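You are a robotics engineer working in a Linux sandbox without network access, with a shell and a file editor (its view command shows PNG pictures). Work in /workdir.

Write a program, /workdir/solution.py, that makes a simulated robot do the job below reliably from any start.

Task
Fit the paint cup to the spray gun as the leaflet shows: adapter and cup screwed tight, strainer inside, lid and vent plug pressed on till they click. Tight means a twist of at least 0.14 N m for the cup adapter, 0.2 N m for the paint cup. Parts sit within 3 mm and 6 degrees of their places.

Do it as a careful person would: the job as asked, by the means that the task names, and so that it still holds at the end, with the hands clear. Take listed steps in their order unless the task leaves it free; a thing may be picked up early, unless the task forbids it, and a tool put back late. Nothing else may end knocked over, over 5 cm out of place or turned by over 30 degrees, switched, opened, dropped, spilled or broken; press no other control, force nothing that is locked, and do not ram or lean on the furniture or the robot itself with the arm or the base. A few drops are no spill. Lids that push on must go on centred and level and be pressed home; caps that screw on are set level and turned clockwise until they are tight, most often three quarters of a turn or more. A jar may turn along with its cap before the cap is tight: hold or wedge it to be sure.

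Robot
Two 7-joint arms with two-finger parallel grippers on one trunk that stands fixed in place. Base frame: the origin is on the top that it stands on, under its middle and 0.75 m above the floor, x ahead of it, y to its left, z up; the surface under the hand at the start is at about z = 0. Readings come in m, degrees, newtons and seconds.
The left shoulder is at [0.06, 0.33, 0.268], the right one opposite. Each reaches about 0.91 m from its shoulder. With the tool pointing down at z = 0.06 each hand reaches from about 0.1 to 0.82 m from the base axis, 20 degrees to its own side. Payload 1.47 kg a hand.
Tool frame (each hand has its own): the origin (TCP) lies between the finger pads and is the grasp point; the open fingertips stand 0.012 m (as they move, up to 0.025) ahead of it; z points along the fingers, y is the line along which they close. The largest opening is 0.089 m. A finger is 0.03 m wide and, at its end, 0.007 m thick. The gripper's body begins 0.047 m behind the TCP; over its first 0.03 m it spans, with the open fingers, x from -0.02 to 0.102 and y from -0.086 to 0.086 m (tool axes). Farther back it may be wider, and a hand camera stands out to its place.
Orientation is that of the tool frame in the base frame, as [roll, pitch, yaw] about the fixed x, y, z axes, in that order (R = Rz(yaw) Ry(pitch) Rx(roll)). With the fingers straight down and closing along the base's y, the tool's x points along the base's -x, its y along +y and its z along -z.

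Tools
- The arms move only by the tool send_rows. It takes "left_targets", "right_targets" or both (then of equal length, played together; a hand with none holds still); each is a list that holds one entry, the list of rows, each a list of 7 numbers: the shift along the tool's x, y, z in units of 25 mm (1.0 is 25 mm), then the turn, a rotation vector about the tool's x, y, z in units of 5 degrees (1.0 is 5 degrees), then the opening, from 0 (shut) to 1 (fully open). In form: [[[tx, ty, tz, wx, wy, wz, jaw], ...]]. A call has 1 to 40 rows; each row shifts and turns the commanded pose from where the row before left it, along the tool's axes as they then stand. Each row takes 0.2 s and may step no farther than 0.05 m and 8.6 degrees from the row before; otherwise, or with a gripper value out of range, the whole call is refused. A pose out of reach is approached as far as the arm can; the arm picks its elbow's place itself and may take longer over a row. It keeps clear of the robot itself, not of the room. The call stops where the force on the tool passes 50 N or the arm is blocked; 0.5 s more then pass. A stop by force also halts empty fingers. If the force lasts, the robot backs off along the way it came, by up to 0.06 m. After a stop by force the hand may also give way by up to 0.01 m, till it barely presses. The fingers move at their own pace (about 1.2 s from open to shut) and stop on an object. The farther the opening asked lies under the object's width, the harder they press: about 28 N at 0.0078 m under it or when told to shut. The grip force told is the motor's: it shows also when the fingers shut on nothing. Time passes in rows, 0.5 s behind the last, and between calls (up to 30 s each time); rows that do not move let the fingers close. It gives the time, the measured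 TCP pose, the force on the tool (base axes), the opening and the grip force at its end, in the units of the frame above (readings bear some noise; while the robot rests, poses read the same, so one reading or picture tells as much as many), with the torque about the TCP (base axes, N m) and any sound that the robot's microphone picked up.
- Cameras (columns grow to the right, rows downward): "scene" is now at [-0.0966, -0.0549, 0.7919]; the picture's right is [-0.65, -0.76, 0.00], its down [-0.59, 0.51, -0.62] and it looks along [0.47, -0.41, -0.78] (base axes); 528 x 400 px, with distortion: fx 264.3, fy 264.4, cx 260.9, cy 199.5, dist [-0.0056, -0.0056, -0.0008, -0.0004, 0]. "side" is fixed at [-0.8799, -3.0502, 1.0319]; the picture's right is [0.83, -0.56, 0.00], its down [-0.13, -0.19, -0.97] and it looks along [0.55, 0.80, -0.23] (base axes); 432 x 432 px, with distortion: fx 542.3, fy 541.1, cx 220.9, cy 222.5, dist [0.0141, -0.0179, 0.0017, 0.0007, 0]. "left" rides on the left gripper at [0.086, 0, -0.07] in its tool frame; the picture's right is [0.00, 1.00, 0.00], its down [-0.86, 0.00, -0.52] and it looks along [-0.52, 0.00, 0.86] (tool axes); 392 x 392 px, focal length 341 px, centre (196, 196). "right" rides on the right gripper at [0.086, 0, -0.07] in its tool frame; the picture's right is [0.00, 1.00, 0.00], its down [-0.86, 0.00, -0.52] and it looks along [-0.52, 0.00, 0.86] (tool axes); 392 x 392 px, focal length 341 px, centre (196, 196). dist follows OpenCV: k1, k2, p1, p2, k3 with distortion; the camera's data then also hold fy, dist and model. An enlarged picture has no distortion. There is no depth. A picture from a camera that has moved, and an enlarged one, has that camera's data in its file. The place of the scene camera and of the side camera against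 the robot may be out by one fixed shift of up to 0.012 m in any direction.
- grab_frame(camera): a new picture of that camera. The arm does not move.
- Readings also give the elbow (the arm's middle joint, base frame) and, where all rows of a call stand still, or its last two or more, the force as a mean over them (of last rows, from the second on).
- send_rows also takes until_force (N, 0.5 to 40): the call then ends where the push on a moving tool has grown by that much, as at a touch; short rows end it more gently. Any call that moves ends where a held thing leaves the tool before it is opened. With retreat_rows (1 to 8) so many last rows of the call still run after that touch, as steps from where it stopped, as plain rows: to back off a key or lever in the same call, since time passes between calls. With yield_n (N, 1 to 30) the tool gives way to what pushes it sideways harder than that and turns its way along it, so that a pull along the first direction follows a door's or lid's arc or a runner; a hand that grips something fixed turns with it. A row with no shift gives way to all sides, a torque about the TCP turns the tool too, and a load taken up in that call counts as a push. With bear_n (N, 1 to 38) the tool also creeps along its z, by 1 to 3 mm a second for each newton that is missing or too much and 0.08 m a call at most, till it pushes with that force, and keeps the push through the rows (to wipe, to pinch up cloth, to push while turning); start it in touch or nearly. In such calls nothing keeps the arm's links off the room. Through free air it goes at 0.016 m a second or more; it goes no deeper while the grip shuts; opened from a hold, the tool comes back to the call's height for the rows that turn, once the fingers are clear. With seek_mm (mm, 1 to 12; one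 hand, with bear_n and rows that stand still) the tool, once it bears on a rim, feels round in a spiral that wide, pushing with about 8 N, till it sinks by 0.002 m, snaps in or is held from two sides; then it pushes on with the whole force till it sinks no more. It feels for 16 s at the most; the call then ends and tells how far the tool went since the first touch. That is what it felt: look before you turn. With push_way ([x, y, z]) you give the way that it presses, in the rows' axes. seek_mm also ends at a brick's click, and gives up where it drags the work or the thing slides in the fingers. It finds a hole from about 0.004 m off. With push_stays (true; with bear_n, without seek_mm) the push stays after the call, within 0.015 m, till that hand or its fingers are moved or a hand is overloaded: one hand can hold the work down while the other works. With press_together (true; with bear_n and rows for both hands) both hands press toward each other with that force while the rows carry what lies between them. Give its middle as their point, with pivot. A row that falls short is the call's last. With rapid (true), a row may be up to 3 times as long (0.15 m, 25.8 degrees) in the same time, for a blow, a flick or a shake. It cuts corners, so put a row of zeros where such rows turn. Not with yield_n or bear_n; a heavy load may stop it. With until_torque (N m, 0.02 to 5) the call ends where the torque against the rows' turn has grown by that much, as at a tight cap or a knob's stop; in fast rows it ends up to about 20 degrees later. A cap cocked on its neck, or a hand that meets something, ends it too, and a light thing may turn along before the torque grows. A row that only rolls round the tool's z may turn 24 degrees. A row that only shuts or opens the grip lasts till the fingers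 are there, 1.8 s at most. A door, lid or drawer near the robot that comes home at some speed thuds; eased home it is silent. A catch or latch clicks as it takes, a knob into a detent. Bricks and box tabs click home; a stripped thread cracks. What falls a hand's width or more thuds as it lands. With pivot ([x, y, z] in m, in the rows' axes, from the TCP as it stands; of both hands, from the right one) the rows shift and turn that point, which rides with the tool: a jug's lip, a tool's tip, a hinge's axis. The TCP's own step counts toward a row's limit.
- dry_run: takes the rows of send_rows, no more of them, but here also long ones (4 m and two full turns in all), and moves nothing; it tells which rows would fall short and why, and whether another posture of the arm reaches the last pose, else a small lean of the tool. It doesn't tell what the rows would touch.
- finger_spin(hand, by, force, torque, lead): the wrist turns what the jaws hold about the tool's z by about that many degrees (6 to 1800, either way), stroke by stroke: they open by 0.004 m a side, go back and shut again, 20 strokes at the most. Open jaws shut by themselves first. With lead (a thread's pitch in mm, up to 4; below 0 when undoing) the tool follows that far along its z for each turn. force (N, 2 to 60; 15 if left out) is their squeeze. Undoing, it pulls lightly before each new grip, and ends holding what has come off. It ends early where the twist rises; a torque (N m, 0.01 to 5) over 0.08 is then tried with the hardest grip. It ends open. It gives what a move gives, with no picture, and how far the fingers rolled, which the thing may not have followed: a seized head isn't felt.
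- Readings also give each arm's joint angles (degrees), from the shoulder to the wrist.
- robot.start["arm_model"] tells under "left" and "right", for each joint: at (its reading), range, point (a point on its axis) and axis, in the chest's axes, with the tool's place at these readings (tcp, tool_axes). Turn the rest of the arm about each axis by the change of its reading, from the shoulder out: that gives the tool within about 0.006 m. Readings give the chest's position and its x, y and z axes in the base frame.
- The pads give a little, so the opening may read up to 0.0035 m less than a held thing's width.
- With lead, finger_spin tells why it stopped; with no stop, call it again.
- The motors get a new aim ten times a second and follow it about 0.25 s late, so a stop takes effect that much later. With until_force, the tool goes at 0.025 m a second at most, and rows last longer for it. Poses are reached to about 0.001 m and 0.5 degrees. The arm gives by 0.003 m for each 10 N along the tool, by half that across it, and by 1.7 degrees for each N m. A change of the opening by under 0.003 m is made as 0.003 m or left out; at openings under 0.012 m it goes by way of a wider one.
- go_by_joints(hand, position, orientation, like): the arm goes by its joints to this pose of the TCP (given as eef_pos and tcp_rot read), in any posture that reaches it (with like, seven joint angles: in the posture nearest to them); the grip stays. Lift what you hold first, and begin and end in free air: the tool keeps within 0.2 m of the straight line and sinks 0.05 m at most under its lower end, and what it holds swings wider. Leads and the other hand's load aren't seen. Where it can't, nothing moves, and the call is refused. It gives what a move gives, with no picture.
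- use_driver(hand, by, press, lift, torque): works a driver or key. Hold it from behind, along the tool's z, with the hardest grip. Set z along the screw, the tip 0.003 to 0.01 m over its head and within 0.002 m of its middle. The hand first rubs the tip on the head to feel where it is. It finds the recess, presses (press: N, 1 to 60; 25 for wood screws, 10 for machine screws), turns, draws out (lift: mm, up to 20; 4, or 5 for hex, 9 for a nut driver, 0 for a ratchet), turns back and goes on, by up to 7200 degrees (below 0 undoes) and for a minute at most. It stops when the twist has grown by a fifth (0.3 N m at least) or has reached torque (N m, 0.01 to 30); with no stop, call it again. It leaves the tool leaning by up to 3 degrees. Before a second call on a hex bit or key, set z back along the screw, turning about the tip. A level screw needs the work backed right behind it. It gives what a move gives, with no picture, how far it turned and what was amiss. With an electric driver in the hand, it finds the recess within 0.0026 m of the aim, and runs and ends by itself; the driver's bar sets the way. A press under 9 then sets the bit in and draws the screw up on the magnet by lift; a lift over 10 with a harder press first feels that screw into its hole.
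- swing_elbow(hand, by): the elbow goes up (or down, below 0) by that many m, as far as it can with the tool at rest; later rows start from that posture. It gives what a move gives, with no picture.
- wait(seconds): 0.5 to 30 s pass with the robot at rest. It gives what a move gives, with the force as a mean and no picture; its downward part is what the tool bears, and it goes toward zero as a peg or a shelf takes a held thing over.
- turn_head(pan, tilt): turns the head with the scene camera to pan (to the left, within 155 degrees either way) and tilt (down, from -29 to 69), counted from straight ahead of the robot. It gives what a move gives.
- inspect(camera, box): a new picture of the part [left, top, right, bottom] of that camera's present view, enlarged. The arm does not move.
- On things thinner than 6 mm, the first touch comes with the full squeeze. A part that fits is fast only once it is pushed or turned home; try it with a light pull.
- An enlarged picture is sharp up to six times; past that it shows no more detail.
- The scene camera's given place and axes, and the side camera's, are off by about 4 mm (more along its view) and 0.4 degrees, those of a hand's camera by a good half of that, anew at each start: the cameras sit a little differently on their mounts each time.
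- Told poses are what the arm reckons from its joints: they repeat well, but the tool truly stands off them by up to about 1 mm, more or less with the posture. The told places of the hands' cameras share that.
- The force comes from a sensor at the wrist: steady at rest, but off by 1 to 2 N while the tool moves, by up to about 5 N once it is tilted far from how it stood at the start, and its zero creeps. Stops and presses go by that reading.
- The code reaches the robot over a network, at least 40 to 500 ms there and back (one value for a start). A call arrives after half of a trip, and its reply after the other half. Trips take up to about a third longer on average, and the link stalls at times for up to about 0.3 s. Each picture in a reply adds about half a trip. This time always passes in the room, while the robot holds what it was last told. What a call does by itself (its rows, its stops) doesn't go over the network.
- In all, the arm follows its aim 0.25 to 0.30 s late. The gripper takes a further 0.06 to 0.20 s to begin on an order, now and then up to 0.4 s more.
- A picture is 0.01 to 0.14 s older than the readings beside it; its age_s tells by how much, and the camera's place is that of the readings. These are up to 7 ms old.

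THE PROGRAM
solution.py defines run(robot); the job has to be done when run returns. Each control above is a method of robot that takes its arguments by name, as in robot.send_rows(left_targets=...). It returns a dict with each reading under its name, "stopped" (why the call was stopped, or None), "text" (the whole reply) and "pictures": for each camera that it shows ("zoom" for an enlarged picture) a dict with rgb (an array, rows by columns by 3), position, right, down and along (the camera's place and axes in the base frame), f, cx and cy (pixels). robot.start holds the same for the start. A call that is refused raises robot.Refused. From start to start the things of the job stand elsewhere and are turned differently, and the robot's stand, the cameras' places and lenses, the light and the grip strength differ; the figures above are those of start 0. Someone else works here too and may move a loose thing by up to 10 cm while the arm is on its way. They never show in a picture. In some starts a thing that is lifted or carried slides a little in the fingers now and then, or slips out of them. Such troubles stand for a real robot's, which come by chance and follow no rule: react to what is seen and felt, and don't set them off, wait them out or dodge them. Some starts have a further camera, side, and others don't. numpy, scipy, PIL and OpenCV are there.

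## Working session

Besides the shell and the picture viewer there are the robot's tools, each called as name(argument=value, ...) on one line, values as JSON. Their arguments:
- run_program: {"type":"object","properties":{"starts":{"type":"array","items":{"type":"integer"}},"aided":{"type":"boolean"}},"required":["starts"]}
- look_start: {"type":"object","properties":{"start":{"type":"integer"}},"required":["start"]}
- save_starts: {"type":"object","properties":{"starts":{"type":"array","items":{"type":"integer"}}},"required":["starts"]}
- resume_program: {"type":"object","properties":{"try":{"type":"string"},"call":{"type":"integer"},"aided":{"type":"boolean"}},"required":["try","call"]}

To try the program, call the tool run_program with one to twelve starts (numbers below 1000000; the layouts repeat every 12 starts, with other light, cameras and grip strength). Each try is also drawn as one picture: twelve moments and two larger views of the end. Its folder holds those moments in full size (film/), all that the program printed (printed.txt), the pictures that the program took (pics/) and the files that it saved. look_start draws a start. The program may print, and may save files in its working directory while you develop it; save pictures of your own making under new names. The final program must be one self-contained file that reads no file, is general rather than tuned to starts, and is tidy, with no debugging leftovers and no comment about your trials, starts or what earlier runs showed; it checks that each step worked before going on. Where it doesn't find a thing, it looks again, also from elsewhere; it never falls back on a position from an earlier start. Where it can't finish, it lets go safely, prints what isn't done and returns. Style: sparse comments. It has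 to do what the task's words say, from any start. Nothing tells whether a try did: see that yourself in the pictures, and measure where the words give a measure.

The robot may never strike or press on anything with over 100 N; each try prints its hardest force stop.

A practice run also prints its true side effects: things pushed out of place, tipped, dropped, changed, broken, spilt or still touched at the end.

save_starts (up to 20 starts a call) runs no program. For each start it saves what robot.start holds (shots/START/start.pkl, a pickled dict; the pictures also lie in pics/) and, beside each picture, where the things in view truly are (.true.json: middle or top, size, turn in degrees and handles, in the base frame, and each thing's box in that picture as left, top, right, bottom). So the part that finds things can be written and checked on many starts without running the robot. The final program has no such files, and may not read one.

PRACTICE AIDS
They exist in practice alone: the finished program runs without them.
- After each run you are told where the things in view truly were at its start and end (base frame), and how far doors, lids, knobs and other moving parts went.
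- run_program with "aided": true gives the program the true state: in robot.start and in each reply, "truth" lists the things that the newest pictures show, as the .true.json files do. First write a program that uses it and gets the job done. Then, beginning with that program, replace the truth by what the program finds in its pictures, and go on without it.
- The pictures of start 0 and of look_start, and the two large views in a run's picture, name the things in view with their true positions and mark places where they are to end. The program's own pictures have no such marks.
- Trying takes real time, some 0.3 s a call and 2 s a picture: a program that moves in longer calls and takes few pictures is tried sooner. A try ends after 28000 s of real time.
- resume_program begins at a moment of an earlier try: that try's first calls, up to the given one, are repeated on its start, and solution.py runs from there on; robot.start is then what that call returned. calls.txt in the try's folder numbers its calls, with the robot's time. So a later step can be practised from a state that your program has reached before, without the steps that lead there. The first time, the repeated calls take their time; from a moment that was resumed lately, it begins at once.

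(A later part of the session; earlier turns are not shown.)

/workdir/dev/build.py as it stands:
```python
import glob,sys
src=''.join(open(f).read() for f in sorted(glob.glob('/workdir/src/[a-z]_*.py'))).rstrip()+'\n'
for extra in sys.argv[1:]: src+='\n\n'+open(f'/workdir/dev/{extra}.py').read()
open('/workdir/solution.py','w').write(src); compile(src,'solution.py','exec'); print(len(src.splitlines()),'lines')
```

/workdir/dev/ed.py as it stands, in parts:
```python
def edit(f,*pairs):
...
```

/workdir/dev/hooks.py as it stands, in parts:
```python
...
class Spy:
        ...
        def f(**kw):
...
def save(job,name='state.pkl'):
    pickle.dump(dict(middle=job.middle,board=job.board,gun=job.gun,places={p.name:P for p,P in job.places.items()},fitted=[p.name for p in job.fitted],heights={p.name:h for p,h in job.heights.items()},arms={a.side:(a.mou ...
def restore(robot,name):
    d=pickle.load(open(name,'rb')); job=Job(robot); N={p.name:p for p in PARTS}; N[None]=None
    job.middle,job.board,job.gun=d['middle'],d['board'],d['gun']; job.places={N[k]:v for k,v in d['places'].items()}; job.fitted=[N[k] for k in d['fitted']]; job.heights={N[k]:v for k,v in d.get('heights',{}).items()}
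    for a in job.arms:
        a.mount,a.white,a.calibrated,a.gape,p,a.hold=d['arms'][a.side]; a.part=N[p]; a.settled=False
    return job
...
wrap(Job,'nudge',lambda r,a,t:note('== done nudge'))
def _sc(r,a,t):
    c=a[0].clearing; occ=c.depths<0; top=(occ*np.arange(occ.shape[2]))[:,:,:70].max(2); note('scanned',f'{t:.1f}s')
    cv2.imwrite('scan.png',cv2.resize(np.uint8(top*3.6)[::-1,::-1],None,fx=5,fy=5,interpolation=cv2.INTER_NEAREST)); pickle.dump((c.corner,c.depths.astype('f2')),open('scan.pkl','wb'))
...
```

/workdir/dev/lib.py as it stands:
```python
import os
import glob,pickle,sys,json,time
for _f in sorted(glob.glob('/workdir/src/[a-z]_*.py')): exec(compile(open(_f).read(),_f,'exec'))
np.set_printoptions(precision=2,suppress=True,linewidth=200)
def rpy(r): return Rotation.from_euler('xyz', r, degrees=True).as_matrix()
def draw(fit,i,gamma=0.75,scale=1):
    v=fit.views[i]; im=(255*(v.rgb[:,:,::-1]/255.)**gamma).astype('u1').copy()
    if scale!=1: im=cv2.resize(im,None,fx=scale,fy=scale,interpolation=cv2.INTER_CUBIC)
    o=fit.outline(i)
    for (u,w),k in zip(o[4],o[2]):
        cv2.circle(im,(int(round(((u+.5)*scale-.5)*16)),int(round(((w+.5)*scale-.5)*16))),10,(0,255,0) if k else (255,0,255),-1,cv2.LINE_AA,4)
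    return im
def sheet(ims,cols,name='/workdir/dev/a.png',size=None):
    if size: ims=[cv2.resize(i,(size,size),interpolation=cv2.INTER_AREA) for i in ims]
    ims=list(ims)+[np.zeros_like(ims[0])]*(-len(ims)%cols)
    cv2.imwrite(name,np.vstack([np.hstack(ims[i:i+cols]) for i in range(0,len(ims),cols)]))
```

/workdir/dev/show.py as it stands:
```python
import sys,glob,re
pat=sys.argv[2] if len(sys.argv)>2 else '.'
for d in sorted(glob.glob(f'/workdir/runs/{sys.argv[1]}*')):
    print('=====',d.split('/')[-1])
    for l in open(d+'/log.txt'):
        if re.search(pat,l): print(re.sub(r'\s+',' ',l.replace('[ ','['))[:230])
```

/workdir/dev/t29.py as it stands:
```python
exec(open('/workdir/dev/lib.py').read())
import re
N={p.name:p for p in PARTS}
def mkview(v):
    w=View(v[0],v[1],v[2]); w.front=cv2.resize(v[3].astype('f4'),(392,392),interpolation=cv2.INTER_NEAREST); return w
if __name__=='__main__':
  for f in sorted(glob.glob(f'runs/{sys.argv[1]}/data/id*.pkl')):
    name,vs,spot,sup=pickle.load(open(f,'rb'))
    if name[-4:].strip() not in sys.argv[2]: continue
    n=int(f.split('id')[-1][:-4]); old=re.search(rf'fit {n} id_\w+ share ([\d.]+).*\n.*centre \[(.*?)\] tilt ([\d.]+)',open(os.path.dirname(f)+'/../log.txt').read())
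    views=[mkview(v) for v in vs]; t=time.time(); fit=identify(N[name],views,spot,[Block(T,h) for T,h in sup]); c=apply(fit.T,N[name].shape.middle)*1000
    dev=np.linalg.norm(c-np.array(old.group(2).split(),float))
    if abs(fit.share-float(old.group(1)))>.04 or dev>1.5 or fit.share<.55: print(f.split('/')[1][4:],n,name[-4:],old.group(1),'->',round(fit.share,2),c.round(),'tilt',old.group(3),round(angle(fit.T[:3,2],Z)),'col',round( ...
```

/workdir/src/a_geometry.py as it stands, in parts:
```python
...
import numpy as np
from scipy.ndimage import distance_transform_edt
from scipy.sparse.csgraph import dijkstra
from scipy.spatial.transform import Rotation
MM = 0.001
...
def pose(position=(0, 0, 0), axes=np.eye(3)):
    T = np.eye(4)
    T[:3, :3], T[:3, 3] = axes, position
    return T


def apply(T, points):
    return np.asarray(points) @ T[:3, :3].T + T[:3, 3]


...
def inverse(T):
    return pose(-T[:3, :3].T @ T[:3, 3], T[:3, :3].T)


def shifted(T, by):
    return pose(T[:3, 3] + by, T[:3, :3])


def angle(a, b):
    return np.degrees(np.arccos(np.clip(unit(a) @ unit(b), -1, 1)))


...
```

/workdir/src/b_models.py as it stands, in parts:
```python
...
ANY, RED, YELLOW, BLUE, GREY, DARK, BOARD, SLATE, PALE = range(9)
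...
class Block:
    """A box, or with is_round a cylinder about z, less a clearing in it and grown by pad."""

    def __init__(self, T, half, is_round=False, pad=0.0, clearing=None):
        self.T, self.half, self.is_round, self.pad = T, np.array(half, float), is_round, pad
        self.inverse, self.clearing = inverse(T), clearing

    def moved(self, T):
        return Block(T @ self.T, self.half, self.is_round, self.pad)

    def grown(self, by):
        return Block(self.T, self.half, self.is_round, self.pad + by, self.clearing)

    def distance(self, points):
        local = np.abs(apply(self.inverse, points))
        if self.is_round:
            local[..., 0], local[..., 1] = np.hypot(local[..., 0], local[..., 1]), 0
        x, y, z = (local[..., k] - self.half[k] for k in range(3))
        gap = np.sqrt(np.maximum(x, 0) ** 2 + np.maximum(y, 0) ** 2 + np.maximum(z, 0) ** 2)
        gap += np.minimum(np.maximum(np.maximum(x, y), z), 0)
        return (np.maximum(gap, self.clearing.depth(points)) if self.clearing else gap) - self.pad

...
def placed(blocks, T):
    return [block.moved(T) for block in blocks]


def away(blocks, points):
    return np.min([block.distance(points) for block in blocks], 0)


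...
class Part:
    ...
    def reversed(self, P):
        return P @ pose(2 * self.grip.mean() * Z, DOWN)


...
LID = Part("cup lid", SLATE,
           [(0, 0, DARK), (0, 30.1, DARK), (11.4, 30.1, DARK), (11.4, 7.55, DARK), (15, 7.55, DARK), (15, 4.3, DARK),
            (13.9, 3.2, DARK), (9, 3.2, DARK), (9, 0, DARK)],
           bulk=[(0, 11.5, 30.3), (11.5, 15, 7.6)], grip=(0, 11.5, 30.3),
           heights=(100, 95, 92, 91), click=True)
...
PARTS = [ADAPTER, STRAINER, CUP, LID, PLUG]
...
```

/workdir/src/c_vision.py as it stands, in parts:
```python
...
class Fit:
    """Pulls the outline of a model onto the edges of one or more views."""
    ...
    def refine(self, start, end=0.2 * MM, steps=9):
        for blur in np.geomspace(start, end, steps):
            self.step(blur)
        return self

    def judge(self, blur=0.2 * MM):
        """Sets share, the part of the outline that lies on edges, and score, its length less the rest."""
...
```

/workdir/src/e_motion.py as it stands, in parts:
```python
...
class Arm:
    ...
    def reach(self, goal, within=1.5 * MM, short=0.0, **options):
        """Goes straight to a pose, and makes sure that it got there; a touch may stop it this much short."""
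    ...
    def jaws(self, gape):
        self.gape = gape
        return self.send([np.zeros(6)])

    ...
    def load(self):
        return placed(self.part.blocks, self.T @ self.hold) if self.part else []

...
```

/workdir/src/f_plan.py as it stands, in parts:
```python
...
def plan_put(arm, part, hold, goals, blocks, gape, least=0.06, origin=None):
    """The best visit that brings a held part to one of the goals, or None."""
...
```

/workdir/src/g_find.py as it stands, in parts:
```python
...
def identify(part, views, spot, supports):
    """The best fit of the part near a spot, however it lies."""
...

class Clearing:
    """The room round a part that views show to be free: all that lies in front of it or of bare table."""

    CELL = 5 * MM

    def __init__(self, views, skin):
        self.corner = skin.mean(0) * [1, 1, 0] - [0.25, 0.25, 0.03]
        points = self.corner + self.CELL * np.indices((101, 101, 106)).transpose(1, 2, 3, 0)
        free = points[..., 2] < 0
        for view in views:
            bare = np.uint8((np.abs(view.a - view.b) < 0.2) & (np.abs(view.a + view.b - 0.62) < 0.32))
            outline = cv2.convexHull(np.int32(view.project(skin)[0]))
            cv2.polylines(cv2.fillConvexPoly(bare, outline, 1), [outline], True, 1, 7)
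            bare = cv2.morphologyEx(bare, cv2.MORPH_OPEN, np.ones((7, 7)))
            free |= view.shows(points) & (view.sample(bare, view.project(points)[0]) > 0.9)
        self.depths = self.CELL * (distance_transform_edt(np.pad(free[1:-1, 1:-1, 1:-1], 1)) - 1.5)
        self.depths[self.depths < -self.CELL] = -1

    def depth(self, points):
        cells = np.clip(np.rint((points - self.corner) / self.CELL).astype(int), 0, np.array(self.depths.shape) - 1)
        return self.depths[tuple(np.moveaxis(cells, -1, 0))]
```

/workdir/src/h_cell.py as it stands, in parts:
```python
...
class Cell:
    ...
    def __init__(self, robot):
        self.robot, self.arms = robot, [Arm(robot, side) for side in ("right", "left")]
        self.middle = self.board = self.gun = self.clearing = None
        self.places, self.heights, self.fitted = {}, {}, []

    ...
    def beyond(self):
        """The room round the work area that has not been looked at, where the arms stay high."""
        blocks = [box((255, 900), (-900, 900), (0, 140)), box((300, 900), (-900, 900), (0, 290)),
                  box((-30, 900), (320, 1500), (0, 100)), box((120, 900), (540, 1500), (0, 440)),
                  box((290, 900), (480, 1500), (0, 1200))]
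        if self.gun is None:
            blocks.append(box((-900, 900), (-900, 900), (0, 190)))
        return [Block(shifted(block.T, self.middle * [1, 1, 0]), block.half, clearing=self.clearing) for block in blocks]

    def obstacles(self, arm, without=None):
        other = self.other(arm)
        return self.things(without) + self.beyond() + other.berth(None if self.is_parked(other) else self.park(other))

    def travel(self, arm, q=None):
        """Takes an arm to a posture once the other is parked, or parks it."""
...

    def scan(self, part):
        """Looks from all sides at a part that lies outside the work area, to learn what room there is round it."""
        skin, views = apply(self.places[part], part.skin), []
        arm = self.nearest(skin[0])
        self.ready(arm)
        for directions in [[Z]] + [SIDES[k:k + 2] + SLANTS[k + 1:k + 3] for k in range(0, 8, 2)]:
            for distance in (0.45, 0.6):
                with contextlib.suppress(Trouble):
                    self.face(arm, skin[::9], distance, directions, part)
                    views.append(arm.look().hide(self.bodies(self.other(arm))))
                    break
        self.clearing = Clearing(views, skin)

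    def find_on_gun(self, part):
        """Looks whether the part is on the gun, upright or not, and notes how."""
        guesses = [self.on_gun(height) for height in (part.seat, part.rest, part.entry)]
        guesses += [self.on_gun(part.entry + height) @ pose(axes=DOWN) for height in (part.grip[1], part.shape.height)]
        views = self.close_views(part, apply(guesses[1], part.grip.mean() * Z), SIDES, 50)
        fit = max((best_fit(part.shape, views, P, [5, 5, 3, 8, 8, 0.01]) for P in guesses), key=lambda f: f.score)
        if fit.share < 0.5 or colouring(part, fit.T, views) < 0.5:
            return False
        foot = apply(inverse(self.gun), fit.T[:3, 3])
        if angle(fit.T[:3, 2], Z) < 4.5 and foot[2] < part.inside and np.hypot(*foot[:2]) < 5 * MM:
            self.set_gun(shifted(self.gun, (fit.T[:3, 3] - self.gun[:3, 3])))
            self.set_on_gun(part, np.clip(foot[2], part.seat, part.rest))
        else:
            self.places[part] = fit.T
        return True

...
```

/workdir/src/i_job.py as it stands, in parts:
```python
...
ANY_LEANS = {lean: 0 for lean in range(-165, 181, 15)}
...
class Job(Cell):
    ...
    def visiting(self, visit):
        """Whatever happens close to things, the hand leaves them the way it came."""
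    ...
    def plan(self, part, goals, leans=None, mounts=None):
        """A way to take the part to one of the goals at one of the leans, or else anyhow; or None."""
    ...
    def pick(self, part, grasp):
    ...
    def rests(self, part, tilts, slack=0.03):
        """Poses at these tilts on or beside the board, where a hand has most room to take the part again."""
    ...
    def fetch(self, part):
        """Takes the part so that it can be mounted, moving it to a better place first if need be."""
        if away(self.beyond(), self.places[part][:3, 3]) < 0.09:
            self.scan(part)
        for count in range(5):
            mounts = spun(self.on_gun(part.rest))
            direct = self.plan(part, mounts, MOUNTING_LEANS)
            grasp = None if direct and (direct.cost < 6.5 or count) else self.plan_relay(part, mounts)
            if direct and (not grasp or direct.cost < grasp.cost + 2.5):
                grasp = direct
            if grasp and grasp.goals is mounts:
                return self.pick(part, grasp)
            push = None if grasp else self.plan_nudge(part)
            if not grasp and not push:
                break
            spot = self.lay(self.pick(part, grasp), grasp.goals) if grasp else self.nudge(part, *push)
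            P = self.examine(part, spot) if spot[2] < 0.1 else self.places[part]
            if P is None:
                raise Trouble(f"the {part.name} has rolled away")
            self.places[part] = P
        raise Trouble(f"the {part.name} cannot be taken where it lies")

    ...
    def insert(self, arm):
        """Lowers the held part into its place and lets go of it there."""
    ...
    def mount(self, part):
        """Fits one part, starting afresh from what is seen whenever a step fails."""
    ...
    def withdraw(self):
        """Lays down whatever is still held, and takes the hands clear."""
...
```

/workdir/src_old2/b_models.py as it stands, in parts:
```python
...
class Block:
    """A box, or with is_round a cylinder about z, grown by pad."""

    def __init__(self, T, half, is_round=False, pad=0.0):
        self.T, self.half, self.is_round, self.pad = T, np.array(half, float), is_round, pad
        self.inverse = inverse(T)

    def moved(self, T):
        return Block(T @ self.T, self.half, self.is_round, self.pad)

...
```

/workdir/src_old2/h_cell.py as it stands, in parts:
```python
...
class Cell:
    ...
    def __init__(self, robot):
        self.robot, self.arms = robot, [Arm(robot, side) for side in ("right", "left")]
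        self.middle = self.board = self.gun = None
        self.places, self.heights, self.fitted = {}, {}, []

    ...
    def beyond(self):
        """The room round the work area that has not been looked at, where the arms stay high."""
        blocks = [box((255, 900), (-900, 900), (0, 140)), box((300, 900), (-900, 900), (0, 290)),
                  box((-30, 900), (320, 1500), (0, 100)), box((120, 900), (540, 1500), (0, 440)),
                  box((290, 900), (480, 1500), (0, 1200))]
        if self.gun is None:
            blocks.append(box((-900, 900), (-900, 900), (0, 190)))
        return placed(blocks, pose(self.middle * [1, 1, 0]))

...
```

```bash
cd /workdir && cp -r src /workdir/dev/src_with_scan && cat dev/ed.py && python - <<'E'
exec(open('dev/ed.py').read())
import re
s=open('src/g_find.py').read(); i=s.index('class Clearing:'); open('src/g_find.py','w').write(s[:i].rstrip()+'\n\n\n')
s=open('src/h_cell.py').read(); i=s.index('    def scan(self, part):'); j=s.index('    def find_on_gun'); s=s[:i]+s[j:]
s=s.replace("self.middle = self.board = self.gun = self.clearing = None","self.middle = self.board = self.gun = None")
s=s.replace("return [Block(shifted(block.T, self.middle * [1, 1, 0]), block.half, clearing=self.clearing) for block in blocks]","return placed(blocks, pose(self.middle * [1, 1, 0]))")
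open('src/h_cell.py','w').write(s)
s=open('src/i_job.py').read()
s=s.replace("""        if away(self.beyond(), self.places[part][:3, 3]) < 0.09:
            self.scan(part)
""","")
open('src/i_job.py','w').write(s)
s=open('src/b_models.py').read()
s=s.replace('"""A box, or with is_round a cylinder about z, less a clearing in it and grown by pad."""','"""A box, or with is_round a cylinder about z, grown by pad."""')
s=s.replace("pad=0.0, clearing=None):","pad=0.0):").replace("self.inverse, self.clearing = inverse(T), clearing","self.inverse = inverse(T)")
s=s.replace("self.pad + by, self.clearing)","self.pad + by)")
s=s.replace("""        gap += np.minimum(np.maximum(np.maximum(x, y), z), 0)
        return (np.maximum(gap, self.clearing.depth(points)) if self.clearing else gap) - self.pad""","""        return gap + np.minimum(np.maximum(np.maximum(x, y), z), 0) - self.pad""")
open('src/b_models.py','w').write(s)
s=open('src/a_geometry.py').read().replace("from scipy.ndimage import distance_transform_edt\n",""); open('src/a_geometry.py','w').write(s)
s=open('dev/hooks.py').read(); i=s.index('def _sc(r,a,t):'); open('dev/hooks.py','w').write(s[:i])
E
grep -n -i "clearing\|scan" src/*.py; python dev/build.py hooks; cat dev/x9.py
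```

```text
def edit(f,*pairs):
    f='/workdir/src/'+[n for n in __import__('os').listdir('/workdir/src') if n.startswith(f+'_')][0]
    s=open(f).read()
    for p in pairs:
        if len(p)==3:
            assert s.count(p[0])==1,(f,p[0],s.count(p[0])); i=s.index(p[0]); j=s.index(p[1],i) if p[1] else len(s); s=s[:i]+p[2]+s[j:]
        else:
            assert s.count(p[0])==1,(f,p[0],s.count(p[0])); s=s.replace(*p)
    open(f,'w').write(s)
2108 lines
def run(robot):
    job=restore(robot,'/workdir/runs/033_start28/s765.pkl'); job.handled.add(PLUG)
    for part in PARTS:
        if part not in job.fitted: job.mount(part)
    job.withdraw()
```

```bash
cd /workdir && sed -n 128,205p src/f_plan.py; python dev/show.py 033_start27 "TROUBLE|== done|id_|saved|heard|stopped" | cut -c1-200 | tail -50; ls runs/033_start27 runs/033_start27/data | head -120
```

```text
                nearest = self.poses[left, :3] @ np.append(self.points[k], 1)
                self.gaps[left] = np.minimum(self.gaps[left], block.distance(nearest) - self.radii[k])
        self.cost[left] = tightness(self.gaps[left])
        return True


def plan_put(arm, part, hold, goals, blocks, gape, least=0.06, origin=None):
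    """The best visit that brings a held part to one of the goals, or None."""
    poses = goals @ inverse(hold)
    cost = tightness(hand_room(blocks + arm.chain.berth, poses, stroke_balls(part.width, gape)))
    cost += 0.5 * (1 - ramp(hand_room(blocks, poses, hand_balls(gape, False)), -0.01, 0.03))
    cost[poses[:, 2, 2] > 0.3] = np.inf
    best = None
    for k in np.argsort(cost + RANDOM.uniform(0, 0.05, len(cost))):
        if cost[k] + 0.6 >= (best.cost if best else np.inf):
            break
        visit = plan_visit(arm, poses[k], [Z], blocks, gape, apply(hold, part.skin), least, origin)
        if visit and (not best or visit.cost + cost[k] < best.cost):
            best = visit._replace(cost=visit.cost + cost[k])
    return best


def plan_vantage(arm, T, q, ring, blocks):
    """A posture near the tool pose T, turned alike, whose camera sees the ring past the hand's load; or None."""
    side, eye = T[:3, 1], CAMERA[:3, 3]
    shifts = np.array([up * Z + ahead * np.cross(side, Z) + aside * side for up in (0, 0.015, 0.035, 0.06)
                       for ahead in np.linspace(-0.14, 0.14, 15) for aside in (0, -0.04, 0.04)])
    rays = unit(apply(inverse(T), ring - shifts[:, None]) - eye)
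    screens = hand_blocks(arm.opening)[0] + placed(arm.part.blocks, arm.hold)
    seen = rays @ CAMERA[:3, :3]
    shown = ((np.min([block.entry(eye, rays, 2 * MM) for block in screens], 0) > 1)
             & (np.abs(seen[..., :2]).max(-1) < 0.5 * seen[..., 2]) & (rays @ T[2, :3] < -0.42)).mean(1)
    order = np.argsort(np.linalg.norm(shifts, axis=1) - 0.1 * shown)
    for shift in shifts[order[shown[order] > 0.45][:10]]:
        path = np.array([shifted(T, shift * share) for share in np.linspace(0, 1, 8)])
        along, reached = arm.chain.solve([q] * len(path), path, 16)
        if (reached.all() and arm.chain.agility(along).min() > Chain.STIFF
                and (arm.chain.gap(along, blocks, arm.balls()) > np.linspace(-0.006, 0.008, 8)).all()):
            return along[-1]
    return None


def grips(part, P, goals, blocks, leans):
    """Yields (cost, lean, spin, hold, tool pose) for a part at P, the cheapest first, one for each lean and spin."""
    spins = np.arange(0, 360, 10)
    table = [(cost + leans[lean], lean, hold) for lean in leans for cost, hold in zip(*holds(part, lean))]
    cost, lean, hold = (np.array(column) for column in zip(*table))
    tools = np.linalg.inv(hold)
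    pick = Clearance(blocks, spun(P, spins)[:, None] @ tools, stroke_balls(part.width, part.width + 0.007))
    put = Clearance(blocks, goals[:, None] @ tools, stroke_balls(part.width, part.width + 0.01))
    cost = cost + 0.5 * np.arccos(np.clip(-pick.poses[..., 2, 2], -1, 1)) ** 2
    while True:
        total = cost + pick.cost + put.cost.min(0)
        s, h = np.unravel_index(total.argmin(), total.shape)
        if np.isinf(total[s, h]):
            return
        if not (pick.sharpen((s, h)) or put.sharpen((put.cost[:, h].argmin(), h))):
            yield total[s, h] - put.cost[:, h].min(), lean[h], spins[s], hold[h], pick.poses[s, h]
            cost[s, lean == lean[h]] = np.inf


def plan_grasp(part, P, goals, blocks, obstacles, leans, is_seated, penalty):
    """The cheapest way to take a part at P to one of the goals, or None. Obstacles are given for each arm."""
    best, puts = None, collections.defaultdict(lambda: 0.7)
    for count, (floor, lean, spin, hold, T) in enumerate(grips(part, P, goals, blocks, leans)):
        if count > 250 or best and (floor + 1.7 > best.cost or count > 60):
            break
        wide = min(part.width + 0.014, WIDEST)
        gape = wide if hand_room(blocks, T, hand_balls(wide, True)) > 2 * MM else part.width + 0.007
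        ways = [Z] if is_seated else ways_out(T)
        for arm, near in obstacles.items():
            cost = floor + penalty(arm, lean, spin) + 0.2 * (gape < wide)
            limit = best.cost if best else np.inf
            if cost + 0.7 + puts[arm, lean] >= limit:
                continue
            pick = plan_visit(arm, T, ways, near, gape, apply(hold, part.skin))
            if pick and cost + pick.cost + puts[arm, lean] < limit:
                put = plan_put(arm, part, hold, goals, near, part.width + 0.01, origin=pick.q)
[579 1360s] face TROUBLE no place to look from 
[597 1386s] fit 66 id_lid share 0.42 [0.32 0.53] [517.94 160.95 29.35] z[1. 0.06 -0.03] moved [0.88 1.14 -1.01] [0. 1.94 3.19] 
[618 1416s] fit 67 id_lid share 0.37 [0.25 0.5 0.58 0.22] [517.44 173.41 31.57] z[1. 0.07 0. ] moved [-0.51 -2.37 1.49] [0.01 -0.1 3.76] 
[618 1416s] locate TROUBLE the cup lid is not to be found 
[618 1416s] take_stock TROUBLE the cup lid is not to be found 
[632 1434s] face TROUBLE no place to look from 
[641 1446s] fit 68 id_lid share 0.26 [0.25 0.26] [475.05 -435.89 30.3 ] z[1. 0.08 -0.02] moved [-2.59 0.44 0.08] [-0. 0.86 4.36] 
[646 1452s] face TROUBLE no place to look from 
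[671 1478s] fit 69 id_lid share 0.21 [0.18 0.26] [332.8 -262.25 49.6 ] z[0.09 -0.75 -0.66] moved [0.11 0.05 0.01] [-0.45 -0.12 0. ] 
[684 1497s] fit 70 id_lid share 0.36 [0.57 0.17] [419.19 -287.26 56.51] z[-0.98 0.09 -0.17] moved [-3.98 0.71 -2.86] [-3.65 4.33 0. ] 
[700 1519s] fit 71 id_lid share 0.18 [0.14 0.22] [328.36 -328.51 50.05] z[0.74 0.15 -0.65] moved [-0.78 0.86 -0.28] [5.54 1.35 6.56] 
[721 1543s] fit 72 id_lid share 0.19 [0.15 0.25] [400.05 -337.46 47.84] z[-0.83 0.08 -0.56] moved [4.32 -3.63 -1.78] [2.83 6.02 -3.36] 
[721 1543s] face TROUBLE no place to look from 
[721 1543s] locate TROUBLE the cup lid is not to be found 
[721 1543s] take_stock TROUBLE the cup lid is not to be found 
[734 1558s] face TROUBLE no place to look from 
[734 1558s] face TROUBLE no place to look from 
[745 1573s] fit 73 id_lid share 0.28 [0.34 0.22] [508.95 -454.01 27.86] z[0.08 0.88 -0.47] moved [3.27 10.09 -1.1 ] [11.82 -3.06 -3.64] 
[770 1602s] fit 74 id_lid share 0.18 [0.15 0.21] [335.69 -280.03 49.82] z[-0.99 -0.11 0.02] moved [-3.81 -4.51 -0.1 ] [0.02 1.32 6.39] 
[777 1612s] fit 75 id_lid share 0.36 [0.17 0.56] [411.78 -275.6 49.71] z[-0.88 0.08 -0.47] moved [5.26 3.88 0.72] [3.14 11.49 -3.77] 
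[793 1634s] fit 76 id_lid share 0.14 [0.22 0.06] [334.9 -328.8 48.89] z[-0.47 -0.59 -0.65] moved [0.17 0.17 0.11] [3.58 -4.43 -0.01] 
[816 1658s] face TROUBLE no place to look from 
[831 1676s] fit 77 id_lid share 0.33 [0.33 0.33] [550.45 1.61 30.49] z[0.99 0.09 0.13] moved [-0.18 1.17 1.34] [0.01 -7.29 5.37] 
[831 1676s] locate TROUBLE the cup lid is not to be found 
[831 1676s] take_stock TROUBLE the cup lid is not to be found 
[863 1709s] fit 78 id_lid share 0.31 [0.4 0.2] [511.76 -412.52 26.43] z[-0.03 1. -0.04] moved [0.86 -1.92 -3.97] [-2.27 0. 1.67] 
[875 1719s] face TROUBLE no place to look from 
[875 1719s] face TROUBLE no place to look from 
[905 1750s] fit 79 id_lid share 0.17 [0.13 0.21] [323.25 -267.52 49.29] z[0.83 -0.23 -0.52] moved [-2.58 0.63 -0.02] [-8.53 -7.84 -10.13] 
[920 1768s] fit 80 id_lid share 0.30 [0.14 0.53] [391.51 -269.73 49.84] z[-0.08 -0.84 -0.54] moved [0.23 5.18 0.36] [-7.27 2.97 -3.54] 
[929 1782s] fit 81 id_lid share 0.24 [0.1 0.4] [339.14 -344.33 53.87] z[0.1 0.99 -0.1 ] moved [-1.75 -1.55 -0.49] [-0.14 0.19 -0. ] 
[949 1806s] follow TROUBLE the right arm left its way (None) 
[951 1810s] follow TROUBLE the right arm left its way (None) 
[954 1815s] follow TROUBLE the right arm left its way (None) 
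[954 1815s] face TROUBLE the right arm left its way (None) 
[955 1817s] follow TROUBLE the right arm left its way (None) 
[973 1836s] fit 82 id_lid share 0.41 [0.34 0.5 ] [518.23 161.64 27.4 ] z[0.98 0.16 -0.11] moved [3.63 -0.52 3.22] [-5.43 5.89 0.03] 
[984 1853s] fit 83 id_lid share 0.45 [0.34 0.44 0.3 0.72] [515.52 174. 31.24] z[1. 0.07 -0.03] moved [-0.13 -3.01 0.89] [0. 1.9 4.23] 
[984 1853s] locate TROUBLE the cup lid is not to be found 
[984 1853s] take_stock TROUBLE the cup lid is not to be found 
[999 1872s] face TROUBLE no place to look from 
[1006 1878s] face TROUBLE no place to look from 
[1006 1878s] face TROUBLE no place to look from 
[1030 1902s] fit 84 id_lid share 0.21 [0.17 0.26] [332.95 -261.97 50.62] z[0.09 -0.75 -0.66] moved [-0.1 0.05 -0.15] [-0.21 -0.07 0. ] 
[1043 1920s] fit 85 id_lid share 0.13 [0.1 0.16] [406.97 -285.88 51.51] z[-0.8 0.15 -0.58] moved [-0.18 -0.01 -2.29] [-1.59 -4.72 0.02] 
[1054 1933s] face TROUBLE no place to look from 
[1067 1946s] face TROUBLE no place to look from 
[1067 1946s] locate TROUBLE the cup lid is not to be found 
[1067 1946s] take_stock TROUBLE the cup lid is not to be found 
[1067 1946s] mount TROUBLE the cup lid is not to be found 
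runs/033_start27:
calls.txt
data
film
film.png
fits
full.txt
log.txt
pics
printed.txt
s150.pkl
s247.pkl
s310.pkl
s369.pkl
s420.pkl
s71.pkl
solution.py

runs/033_start27/data:
f06.pkl
f07.pkl
f08.pkl
f09.pkl
f10.pkl
f11.pkl
f12.pkl
f13.pkl
f14.pkl
f15.pkl
f16.pkl
f17.pkl
f18.pkl
f19.pkl
f20.pkl
f21.pkl
f22.pkl
f23.pkl
f24.pkl
f25.pkl
f26.pkl
f27.pkl
f29.pkl
f30.pkl
f31.pkl
f32.pkl
f33.pkl
f34.pkl
f35.pkl
f36.pkl
f37.pkl
f38.pkl
f39.pkl
f40.pkl
f41.pkl
f42.pkl
f43.pkl
f44.pkl
f45.pkl
f46.pkl
f47.pkl
f48.pkl
f49.pkl
f50.pkl
f51.pkl
f52.pkl
f53.pkl
f54.pkl
f55.pkl
f56.pkl
f57.pkl
f58.pkl
f59.pkl
f60.pkl
id01.pkl
id02.pkl
id03.pkl
id04.pkl
id05.pkl
id28.pkl
id61.pkl
id62.pkl
id63.pkl
id64.pkl
id65.pkl
id66.pkl
id67.pkl
id68.pkl
id69.pkl
id70.pkl
id71.pkl
id72.pkl
id73.pkl
id74.pkl
id75.pkl
id76.pkl
id77.pkl
id78.pkl
id79.pkl
id80.pkl
id81.pkl
id82.pkl
id83.pkl
id84.pkl
id85.pkl
```

```bash
cd /workdir && python - <<'E'
exec(open('dev/ed.py').read())
edit('b',("""           [(0, 0, DARK), (0, 30.1, DARK), (11.4, 30.1, DARK), (11.4, 7.55, DARK), (15, 7.55, DARK), (15, 4.3, DARK),
            (13.9, 3.2, DARK), (9, 3.2, DARK), (9, 0, DARK)],""","""           [(9, 3.2, DARK), (9, 28.2, DARK), (0, 28.2, DARK), (0, 30.1, DARK), (11.4, 30.1, DARK), (11.4, 7.55, DARK),
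            (15, 7.55, DARK), (15, 4.3, DARK), (13.9, 3.2, DARK), (9, 3.2, DARK)],"""))
E
for s in 24 26 29 30 31 33 35; do echo $s; python dev/show.py 033_start$s "TROUBLE|== done|saved" | cut -c1-90 | tr '\n' ';' | sed 's/== done//g'; echo; done; cat dev/t46.py
```

```text
24
===== 033_start24;[75 198s] saved s75.pkl ;[116 264s]  pick cup adapter ;[141 324s]  insert ;[159 463s]  fasten cup adapter ;[159 463s] saved s159.pkl ;[176 491s]  pick paint strainer ;[196 536s]  insert ;[208 556s]  fasten paint strainer ;[208 556s] saved s208.pkl ;[236 600s]  pick paint cup ;[256 640s]  insert ;[270 772s]  fasten paint cup ;[270 772s] saved s270.pkl ;[288 815s]  pick cup lid ;[310 857s]  insert ;[327 890s]  fasten cup lid ;[327 890s] saved s327.pkl ;[354 940s]  pick vent plug ;[381 990s]  insert ;[405 1025s]  fasten vent plug ;[405 1025s] saved s405.pkl ;
26
===== 033_start26;[74 180s] saved s74.pkl ;[91 213s]  pick cup adapter ;[113 255s]  insert ;[129 362s]  fasten cup adapter ;[129 362s] saved s129.pkl ;[147 383s]  pick paint strainer ;[166 415s]  insert ;[178 429s]  fasten paint strainer ;[178 429s] saved s178.pkl ;[193 450s]  pick paint cup ;[215 490s]  insert ;[231 649s]  fasten paint cup ;[231 649s] saved s231.pkl ;[250 692s]  pick cup lid ;[271 728s]  insert ;[287 753s]  fasten cup lid ;[287 753s] saved s287.pkl ;[307 783s]  pick vent plug ;[314 796s]  lay ;[360 850s]  pick vent plug ;[382 881s]  insert ;[410 924s]  fasten vent plug ;[410 924s] saved s410.pkl ;
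29
===== 033_start29;[77 215s] saved s77.pkl ;[93 242s]  pick cup adapter ;[116 298s]  insert ;[134 427s]  fasten cup adapter ;[134 427s] saved s134.pkl ;[160 492s]  pick paint strainer ;[162 499s] follow TROUBLE the paint strainer slipped out of the hand ;[162 499s] bring TROUBLE the paint strainer slipped out of the hand ;[162 499s] insert TROUBLE the paint strainer slipped out of the hand ;[194 549s] saved s194.pkl ;[208 594s]  pick paint strainer ;[228 631s]  insert ;[241 649s]  fasten paint strainer ;[241 649s] saved s241.pkl ;[260 673s]  pick paint cup ;[285 730s]  insert ;[300 848s]  fasten paint cup ;[300 848s] saved s300.pkl ;[318 878s]  pick cup lid ;[337 919s]  insert ;[353 951s]  fasten cup lid ;[353 951s] saved s353.pkl ;[389 997s]  pick vent plug ;[422 1088s]  insert ;[447 1126s]  fasten vent plug ;[447 1126s] saved s447.pkl ;
30
===== 033_start30;[77 207s] saved s77.pkl ;[96 237s]  pick cup adapter ;[116 276s]  insert ;[131 401s]  fasten cup adapter ;[131 401s] saved s131.pkl ;[152 430s]  pick paint strainer ;[173 470s]  insert ;[187 490s]  fasten paint strainer ;[187 490s] saved s187.pkl ;[204 515s]  pick paint cup ;[228 563s]  insert ;[242 672s]  fasten paint cup ;[242 672s] saved s242.pkl ;[259 712s]  pick cup lid ;[261 717s] follow TROUBLE the cup lid slipped out of the hand ;[261 717s] bring TROUBLE the cup lid slipped out of the hand ;[261 717s] insert TROUBLE the cup lid slipped out of the hand ;[291 758s] saved s291.pkl ;[310 786s]  pick cup lid ;[337 835s]  insert ;[351 855s]  fasten cup lid ;[351 855s] saved s351.pkl ;[366 882s]  pick vent plug ;[388 915s]  insert ;[405 941s]  fasten vent plug ;[405 941s] saved s405.pkl ;
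31
===== 033_start31;[73 198s] saved s73.pkl ;[86 257s]  pick cup adapter ;[98 286s]  lay ;[122 331s]  pick cup adapter ;[146 379s]  insert ;[162 484s]  fasten cup adapter ;[162 484s] saved s162.pkl ;[178 519s]  pick paint strainer ;[196 554s]  insert ;[208 569s]  fasten paint strainer ;[208 569s] saved s208.pkl ;[226 594s]  pick paint cup ;[246 634s]  insert ;[261 767s]  fasten paint cup ;[261 767s] saved s261.pkl ;[293 818s]  pick cup lid ;[322 867s]  insert ;[347 900s]  fasten cup lid ;[347 900s] saved s347.pkl ;[366 922s]  pick vent plug ;[390 959s]  insert ;[408 991s]  fasten vent plug ;[408 991s] saved s408.pkl ;
33
===== 033_start33;[86 203s] saved s86.pkl ;[125 263s]  pick cup adapter ;[134 288s]  lay ;[161 332s]  pick cup adapter ;[186 384s]  insert ;[203 510s]  fasten cup adapter ;[203 510s] saved s203.pkl ;[235 567s]  pick paint strainer ;[255 605s]  insert ;[270 625s]  fasten paint strainer ;[270 625s] saved s270.pkl ;[286 645s]  pick paint cup ;[306 678s]  insert ;[320 801s]  fasten paint cup ;[320 801s] saved s320.pkl ;[338 846s]  pick cup lid ;[362 883s]  insert ;[378 910s]  fasten cup lid ;[378 910s] saved s378.pkl ;[402 948s]  pick vent plug ;[411 966s]  lay ;[431 993s]  pick vent plug ;[468 1048s]  insert ;[494 1084s]  fasten vent plug ;[494 1084s] saved s494.pkl ;
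35
===== 033_start35;[77 185s] saved s77.pkl ;[116 238s]  pick cup adapter ;[124 259s]  lay ;[151 326s] pick TROUBLE the cup adapter is not where it was ;[151 326s] fetch TROUBLE the cup adapter is not where it was ;[183 371s] saved s183.pkl ;[201 402s]  pick cup adapter ;[210 425s]  lay ;[232 464s]  pick cup adapter ;[256 509s]  insert ;[277 647s]  fasten cup adapter ;[277 647s] saved s277.pkl ;[292 664s]  pick paint strainer ;[311 694s]  insert ;[325 713s]  fasten paint strainer ;[325 713s] saved s325.pkl ;[345 735s]  pick paint cup ;[385 813s]  insert ;[402 957s]  fasten paint cup ;[402 957s] saved s402.pkl ;[441 1019s]  pick cup lid ;[472 1069s]  insert ;[488 1095s]  fasten cup lid ;[488 1095s] saved s488.pkl ;[509 1118s]  pick vent plug ;[517 1132s]  lay ;[542 1162s]  pick vent plug ;[566 1195s]  insert ;[584 1223s]  fasten vent plug ;[584 1223s] saved s584.pkl ;
exec(open('/workdir/dev/t29.py').read().split("if __name__")[0])
import multiprocessing as mp
cv2.setNumThreads(1)
def one(f):
    name,vs,spot,sup=pickle.load(open(f,'rb'))
    n=int(f.split('id')[-1][:-4]); old=re.search(rf'fit {n} id_\w+ share ([\d.]+).*\n.*centre \[(.*?)\] tilt ([\d.]+)',open(os.path.dirname(f)+'/../log.txt').read())
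    views=[mkview(v) for v in vs]; t=time.time(); fit=identify(N[name],views,spot,[Block(T,h) for T,h in sup]); c=apply(fit.T,N[name].shape.middle)*1000
    dev=np.linalg.norm(c-np.array(old.group(2).split(),float)); tl=angle(fit.T[:3,2],Z)
    if fit.share>.38 and (abs(fit.share-float(old.group(1)))>.05 or dev>1.5 or abs(tl-float(old.group(3)))>3 or fit.share<N[name].sure): print(f.split('/')[1],n,name[-4:],old.group(1),'->',round(fit.share,2),round(dev,1),'tilt',old.group(3),round(tl),'col',round(colouring(N[name],fit.T,views),2),f'{time.time()-t:.1f}s',flush=True)
with mp.Pool(2) as p: p.map(one,sorted(glob.glob(f'runs/{sys.argv[1]}/data/id*.pkl')))
```

```bash
cd /workdir && cat > dev/x9.py <<'E'
def run(robot):
    job=restore(robot,'/workdir/runs/033_start24/s270.pkl')
    job.insert(job.fetch(LID))
    goals=job.rests(LID,[180]); goals[:,2,3]+=0.055
    g=job.plan(LID,goals,ANY_LEANS); job.heights.pop(LID)
    arm=job.pick(LID,g)
    put=plan_put(arm,LID,arm.hold,goals,job.obstacles(arm),0.08)
    job.travel(arm,put.q)
    with job.visiting(put):
        arm.reach(put.T); arm.part=None; arm.jaws(0.08)
    save(job,'dropped.pkl')
    for part in PARTS:
        if part not in job.fitted: job.mount(part)
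    job.withdraw()
E
python dev/build.py x9 hooks
```

```text
2124 lines
```

resume_program(try="033_start24", call=270, aided=true)

```text
start 24: the program ran to its end; ended at 1012 s after 249 calls; force stops 0; side effects: none; picture: runs/035_start24/film.png
truly, at the start (base frame, m): spray gun middle [0.27, -0.294, 0.098], turned -93.0 degrees; paint strainer middle [0.34, -0.196, 0.017], turned -16.0 degrees; cup adapter middle [0.192, -0.206, 0.021], turned 1.0 degrees; paint cup middle [0.289, -0.428, 0.05], turned -93.0 degrees; cup lid middle [0.211, -0.429, 0.016], turned 168.0 degrees; webcam middle [0.351, 0.108, 0.044], turned 90.0 degrees; desk calendar middle [0.565, 0.095, 0.064], turned 94.0 degrees
truly, at the end (base frame, m): spray gun middle [0.27, -0.294, 0.098], turned -94.0 degrees; paint strainer middle [0.271, -0.28, 0.199], turned 0.0 degrees; cup adapter middle [0.271, -0.279, 0.185], turned 72.0 degrees; paint cup middle [0.271, -0.279, 0.234], turned 124.0 degrees; cup lid middle [0.271, -0.279, 0.275], turned 89.0 degrees; vent plug middle [0.271, -0.279, 0.285], turned -133.0 degrees
truly, parts that move: computer monitor power button slides from 0 (shut) to 4 (open) mm: -0 at the start, -0 to -0 on the way, -0 at the end
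```

```bash
cd /workdir && cat runs/035_start24/printed.txt; python dev/show.py 035_start24 "TROUBLE|== done|id_|saved|heard|stopped|grasp|rescue|push" | cut -c1-220
```

```text
===== 035_start24
[0 528s] grasp 4.46 right (np.int64(15), np.int64(290)) hold [-12.69 0. 23.76] gape 75 pick 1.02 [208.89 -422.84 34.28] z[-0.09 0.24 -0.97] [-33. -38. -10. 172. 2. 59. -151.] 9.3s 
[17 552s] == done pick cup lid 
[41 594s] == done insert 
[41 603s] grasp 3.82 right (np.int64(-105), np.int64(140)) hold [5.55 0. 6.72] gape 75 pick 0.90 [276.04 -283.77 271.63] z[-0.74 0.62 0.26] [-87. 17. 70. 121. 45. 144. 50.] 9.2s 
[62 635s] == done pick cup lid 
[69 648s] saved dropped.pkl 
[103 687s] fit 16 id_lid share 0.82 [0.81 0.82] [355.64 -527.25 16.31] z[0. -0.01 -1. ] moved [-1.09 1.59 1.31] [-0.49 -0.02 -0. ] 
[103 687s] saved s103.pkl 
[103 687s] grasp None 0.1s 
[103 688s] grasp 2.25 right (np.int64(180), np.int64(60)) hold [-2.8 0. 8.46] gape 75 pick 0.39 [354.24 -524.89 23.46] z[-0. 0. -1.] [ 48. -48. -82. 147. -58. 59. -111.] 0.5s 
[120 710s] == done pick cup lid 
[128 729s] == done lay 
[128 730s] grasp 4.46 right (np.int64(90), np.int64(130)) hold [-8.55 0. 8.21] gape 75 pick 0.26 [276.8 -272.19 280.38] z[-0.64 -0.77 0. ] [50. 13. -14. 112. -23. 142. -22.] 1.4s 
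[149 754s] == done pick cup lid 
[172 793s] == done insert 
[184 813s] send_rows heard snap 
[190 820s] == done fasten cup lid 
[190 820s] saved s190.pkl 
[190 825s] grasp 3.33 right (np.int64(45), np.int64(100)) hold [-23.19 0. 31.67] gape 29 pick 0.81 [174.97 -241.68 50.29] z[0.12 -0.7 -0.7 ] [40. -23. 32. 163. -11. 76. 153.] 5.1s 
[207 847s] == done pick vent plug 
[229 880s] == done insert 
[239 897s] send_rows heard snap 
[245 903s] == done fasten vent plug 
[245 903s] saved s245.pkl 
```

View /workdir/runs/035_start24/film.png

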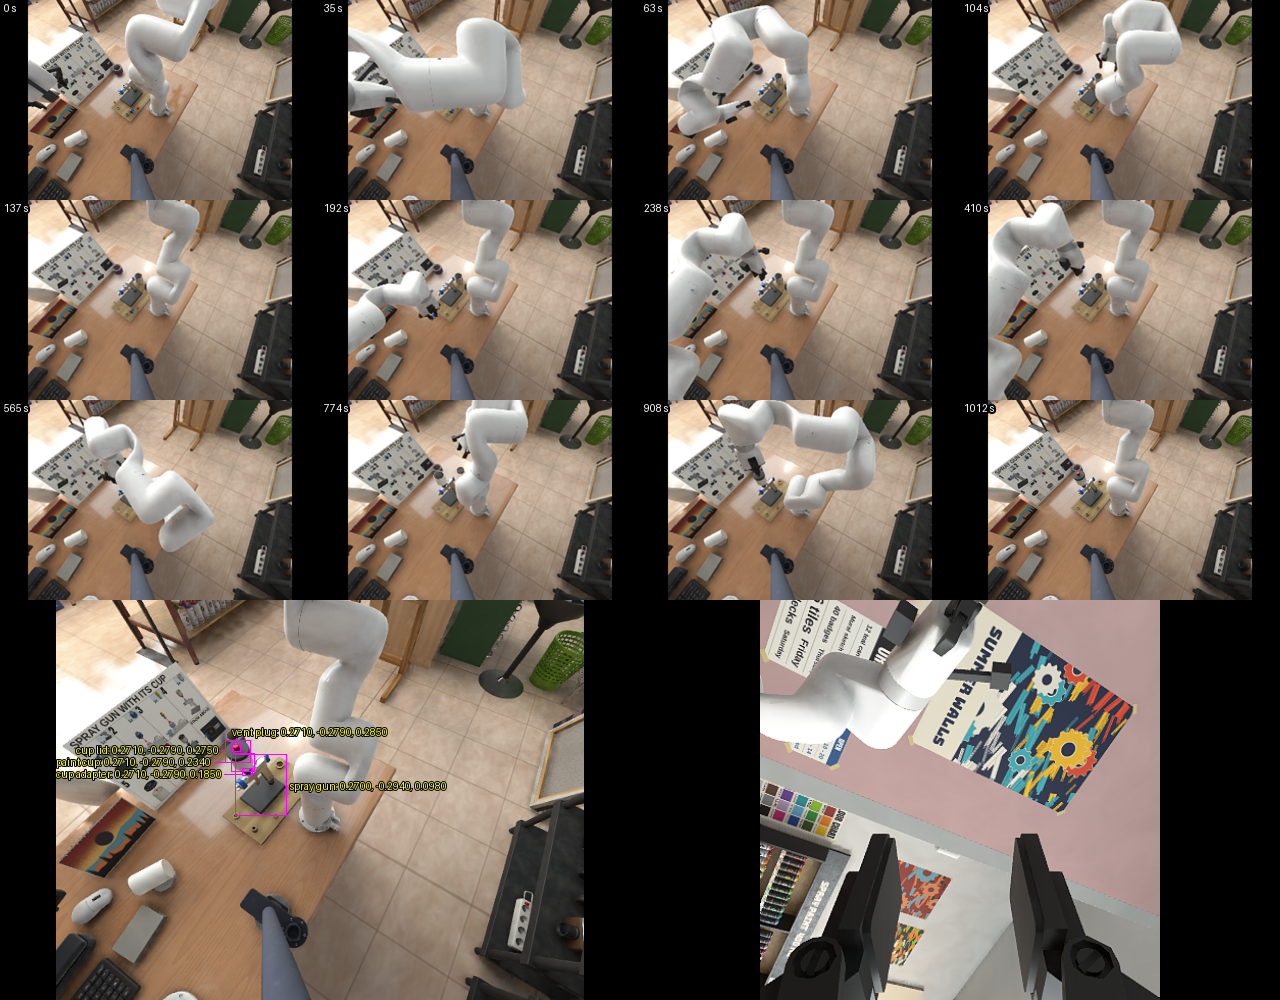

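```bash
cd /workdir; export OMP_NUM_THREADS=1; python dev/build.py hooks; cat > dev/t54.py <<'E'
exec(open('/workdir/dev/t29.py').read().split("if __name__")[0])
import multiprocessing as mp
cv2.setNumThreads(1)
def one(f):
    name,vs,spot,sup=pickle.load(open(f,'rb'))
    if name!='cup lid': return
    n=int(f.split('id')[-1][:-4]); old=re.search(rf'fit {n} id_\w+ share ([\d.]+).*\n.*centre \[(.*?)\] tilt ([\d.]+)',open(os.path.dirname(f)+'/../log.txt').read())
    if float(old.group(1))<.5: return
    views=[mkview(v) for v in vs]; t=time.time(); fit=identify(N[name],views,spot,[Block(T,h) for T,h in sup]); c=apply(fit.T,N[name].shape.middle)*1000
    rev=Fit(LID.shape,views,LID.reversed(fit.T),[4*MM]*3+[20]*3).refine(1.5*MM).judge()
    dev=np.linalg.norm(c-np.array(old.group(2).split(),float)); tl=angle(fit.T[:3,2],Z)
    print(f.split('/')[1],n,old.group(1),'->',round(fit.share,2),'rev',round(rev.share,2),round(rev.score/fit.score,2),'dev',round(dev,1),'tilt',old.group(3),round(tl),flush=True)
with mp.Pool(2) as p: p.map(one,sorted(glob.glob(f'runs/{sys.argv[1]}/data/id*.pkl')))
E
python dev/t54.py "03[35]*"; python dev/t54.py "022*"
```

```text
2108 lines
033_start26 4 0.84 -> 0.86 rev 0.56 0.57 dev 0.0 tilt 0.2 0
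033_start24 4 0.85 -> 0.86 rev 0.56 0.56 dev 0.0 tilt 0.3 0
033_start27 4 0.86 -> 0.84 rev 0.53 0.47 dev 3.6 tilt 164.8 15
033_start25 4 0.77 -> 0.77 rev 0.5 0.47 dev 0.0 tilt 11.3 11
033_start28 4 0.84 -> 0.84 rev 0.57 0.56 dev 0.0 tilt 0.3 0
033_start29 4 0.79 -> 0.79 rev 0.51 0.47 dev 0.0 tilt 9.9 10
033_start30 41 0.76 -> 0.77 rev 0.51 0.47 dev 0.0 tilt 0.2 0
033_start30 4 0.80 -> 0.81 rev 0.54 0.53 dev 0.0 tilt 0.4 0
033_start31 4 0.85 -> 0.85 rev 0.6 0.63 dev 0.0 tilt 0.2 0
033_start33 4 0.84 -> 0.85 rev 0.54 0.52 dev 0.0 tilt 0.4 0
033_start32 4 0.83 -> 0.84 rev 0.55 0.53 dev 0.5 tilt 0.1 0
033_start34 4 0.81 -> 0.82 rev 0.54 0.52 dev 0.0 tilt 12.6 13
033_start35 4 0.81 -> 0.82 rev 0.56 0.59 dev 0.0 tilt 0.4 0
033_start34 52 0.87 -> 0.88 rev 0.55 0.53 dev 0.0 tilt 0.7 1
035_start24 16 0.82 -> 0.82 rev 0.69 0.5 dev 0.0 tilt 179.5 180
022_start14 4 0.86 -> 0.87 rev 0.56 0.56 dev 0.0 tilt 0.3 0
022_start12 4 0.85 -> 0.85 rev 0.55 0.55 dev 0.0 tilt 0.5 1
022_start12 38 0.83 -> 0.85 rev 0.52 0.46 dev 0.0 tilt 0.3 0
022_start15 4 0.77 -> 0.78 rev 0.51 0.46 dev 0.0 tilt 15.1 15
022_start16 4 0.82 -> 0.83 rev 0.53 0.5 dev 0.0 tilt 0.2 0
022_start13 4 0.77 -> 0.78 rev 0.51 0.48 dev 0.1 tilt 11.2 11
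022_start18 4 0.76 -> 0.77 rev 0.53 0.53 dev 0.0 tilt 0.4 0
022_start17 5 0.76 -> 0.78 rev 0.49 0.43 dev 0.2 tilt 10.0 10
022_start19 4 0.83 -> 0.83 rev 0.57 0.58 dev 0.1 tilt 0.4 0
022_start21 4 0.80 -> 0.81 rev 0.56 0.57 dev 0.1 tilt 0.5 0
022_start20 4 0.82 -> 0.82 rev 0.55 0.53 dev 0.0 tilt 0.4 0
022_start22 4 0.81 -> 0.81 rev 0.54 0.54 dev 0.2 tilt 12.8 13
022_start23 4 0.85 -> 0.86 rev 0.54 0.5 dev 0.0 tilt 0.2 0
022_start22 34 0.80 -> 0.8 rev 0.54 0.53 dev 0.0 tilt 12.3 12
022_start22 35 0.81 -> 0.81 rev 0.55 0.54 dev 0.0 tilt 12.2 12
022_start22 36 0.81 -> 0.81 rev 0.54 0.54 dev 0.0 tilt 12.2 12
022_start22 37 0.80 -> 0.81 rev 0.54 0.53 dev 0.1 tilt 12.1 12
022_start22 38 0.81 -> 0.81 rev 0.55 0.54 dev 0.2 tilt 12.1 12
```

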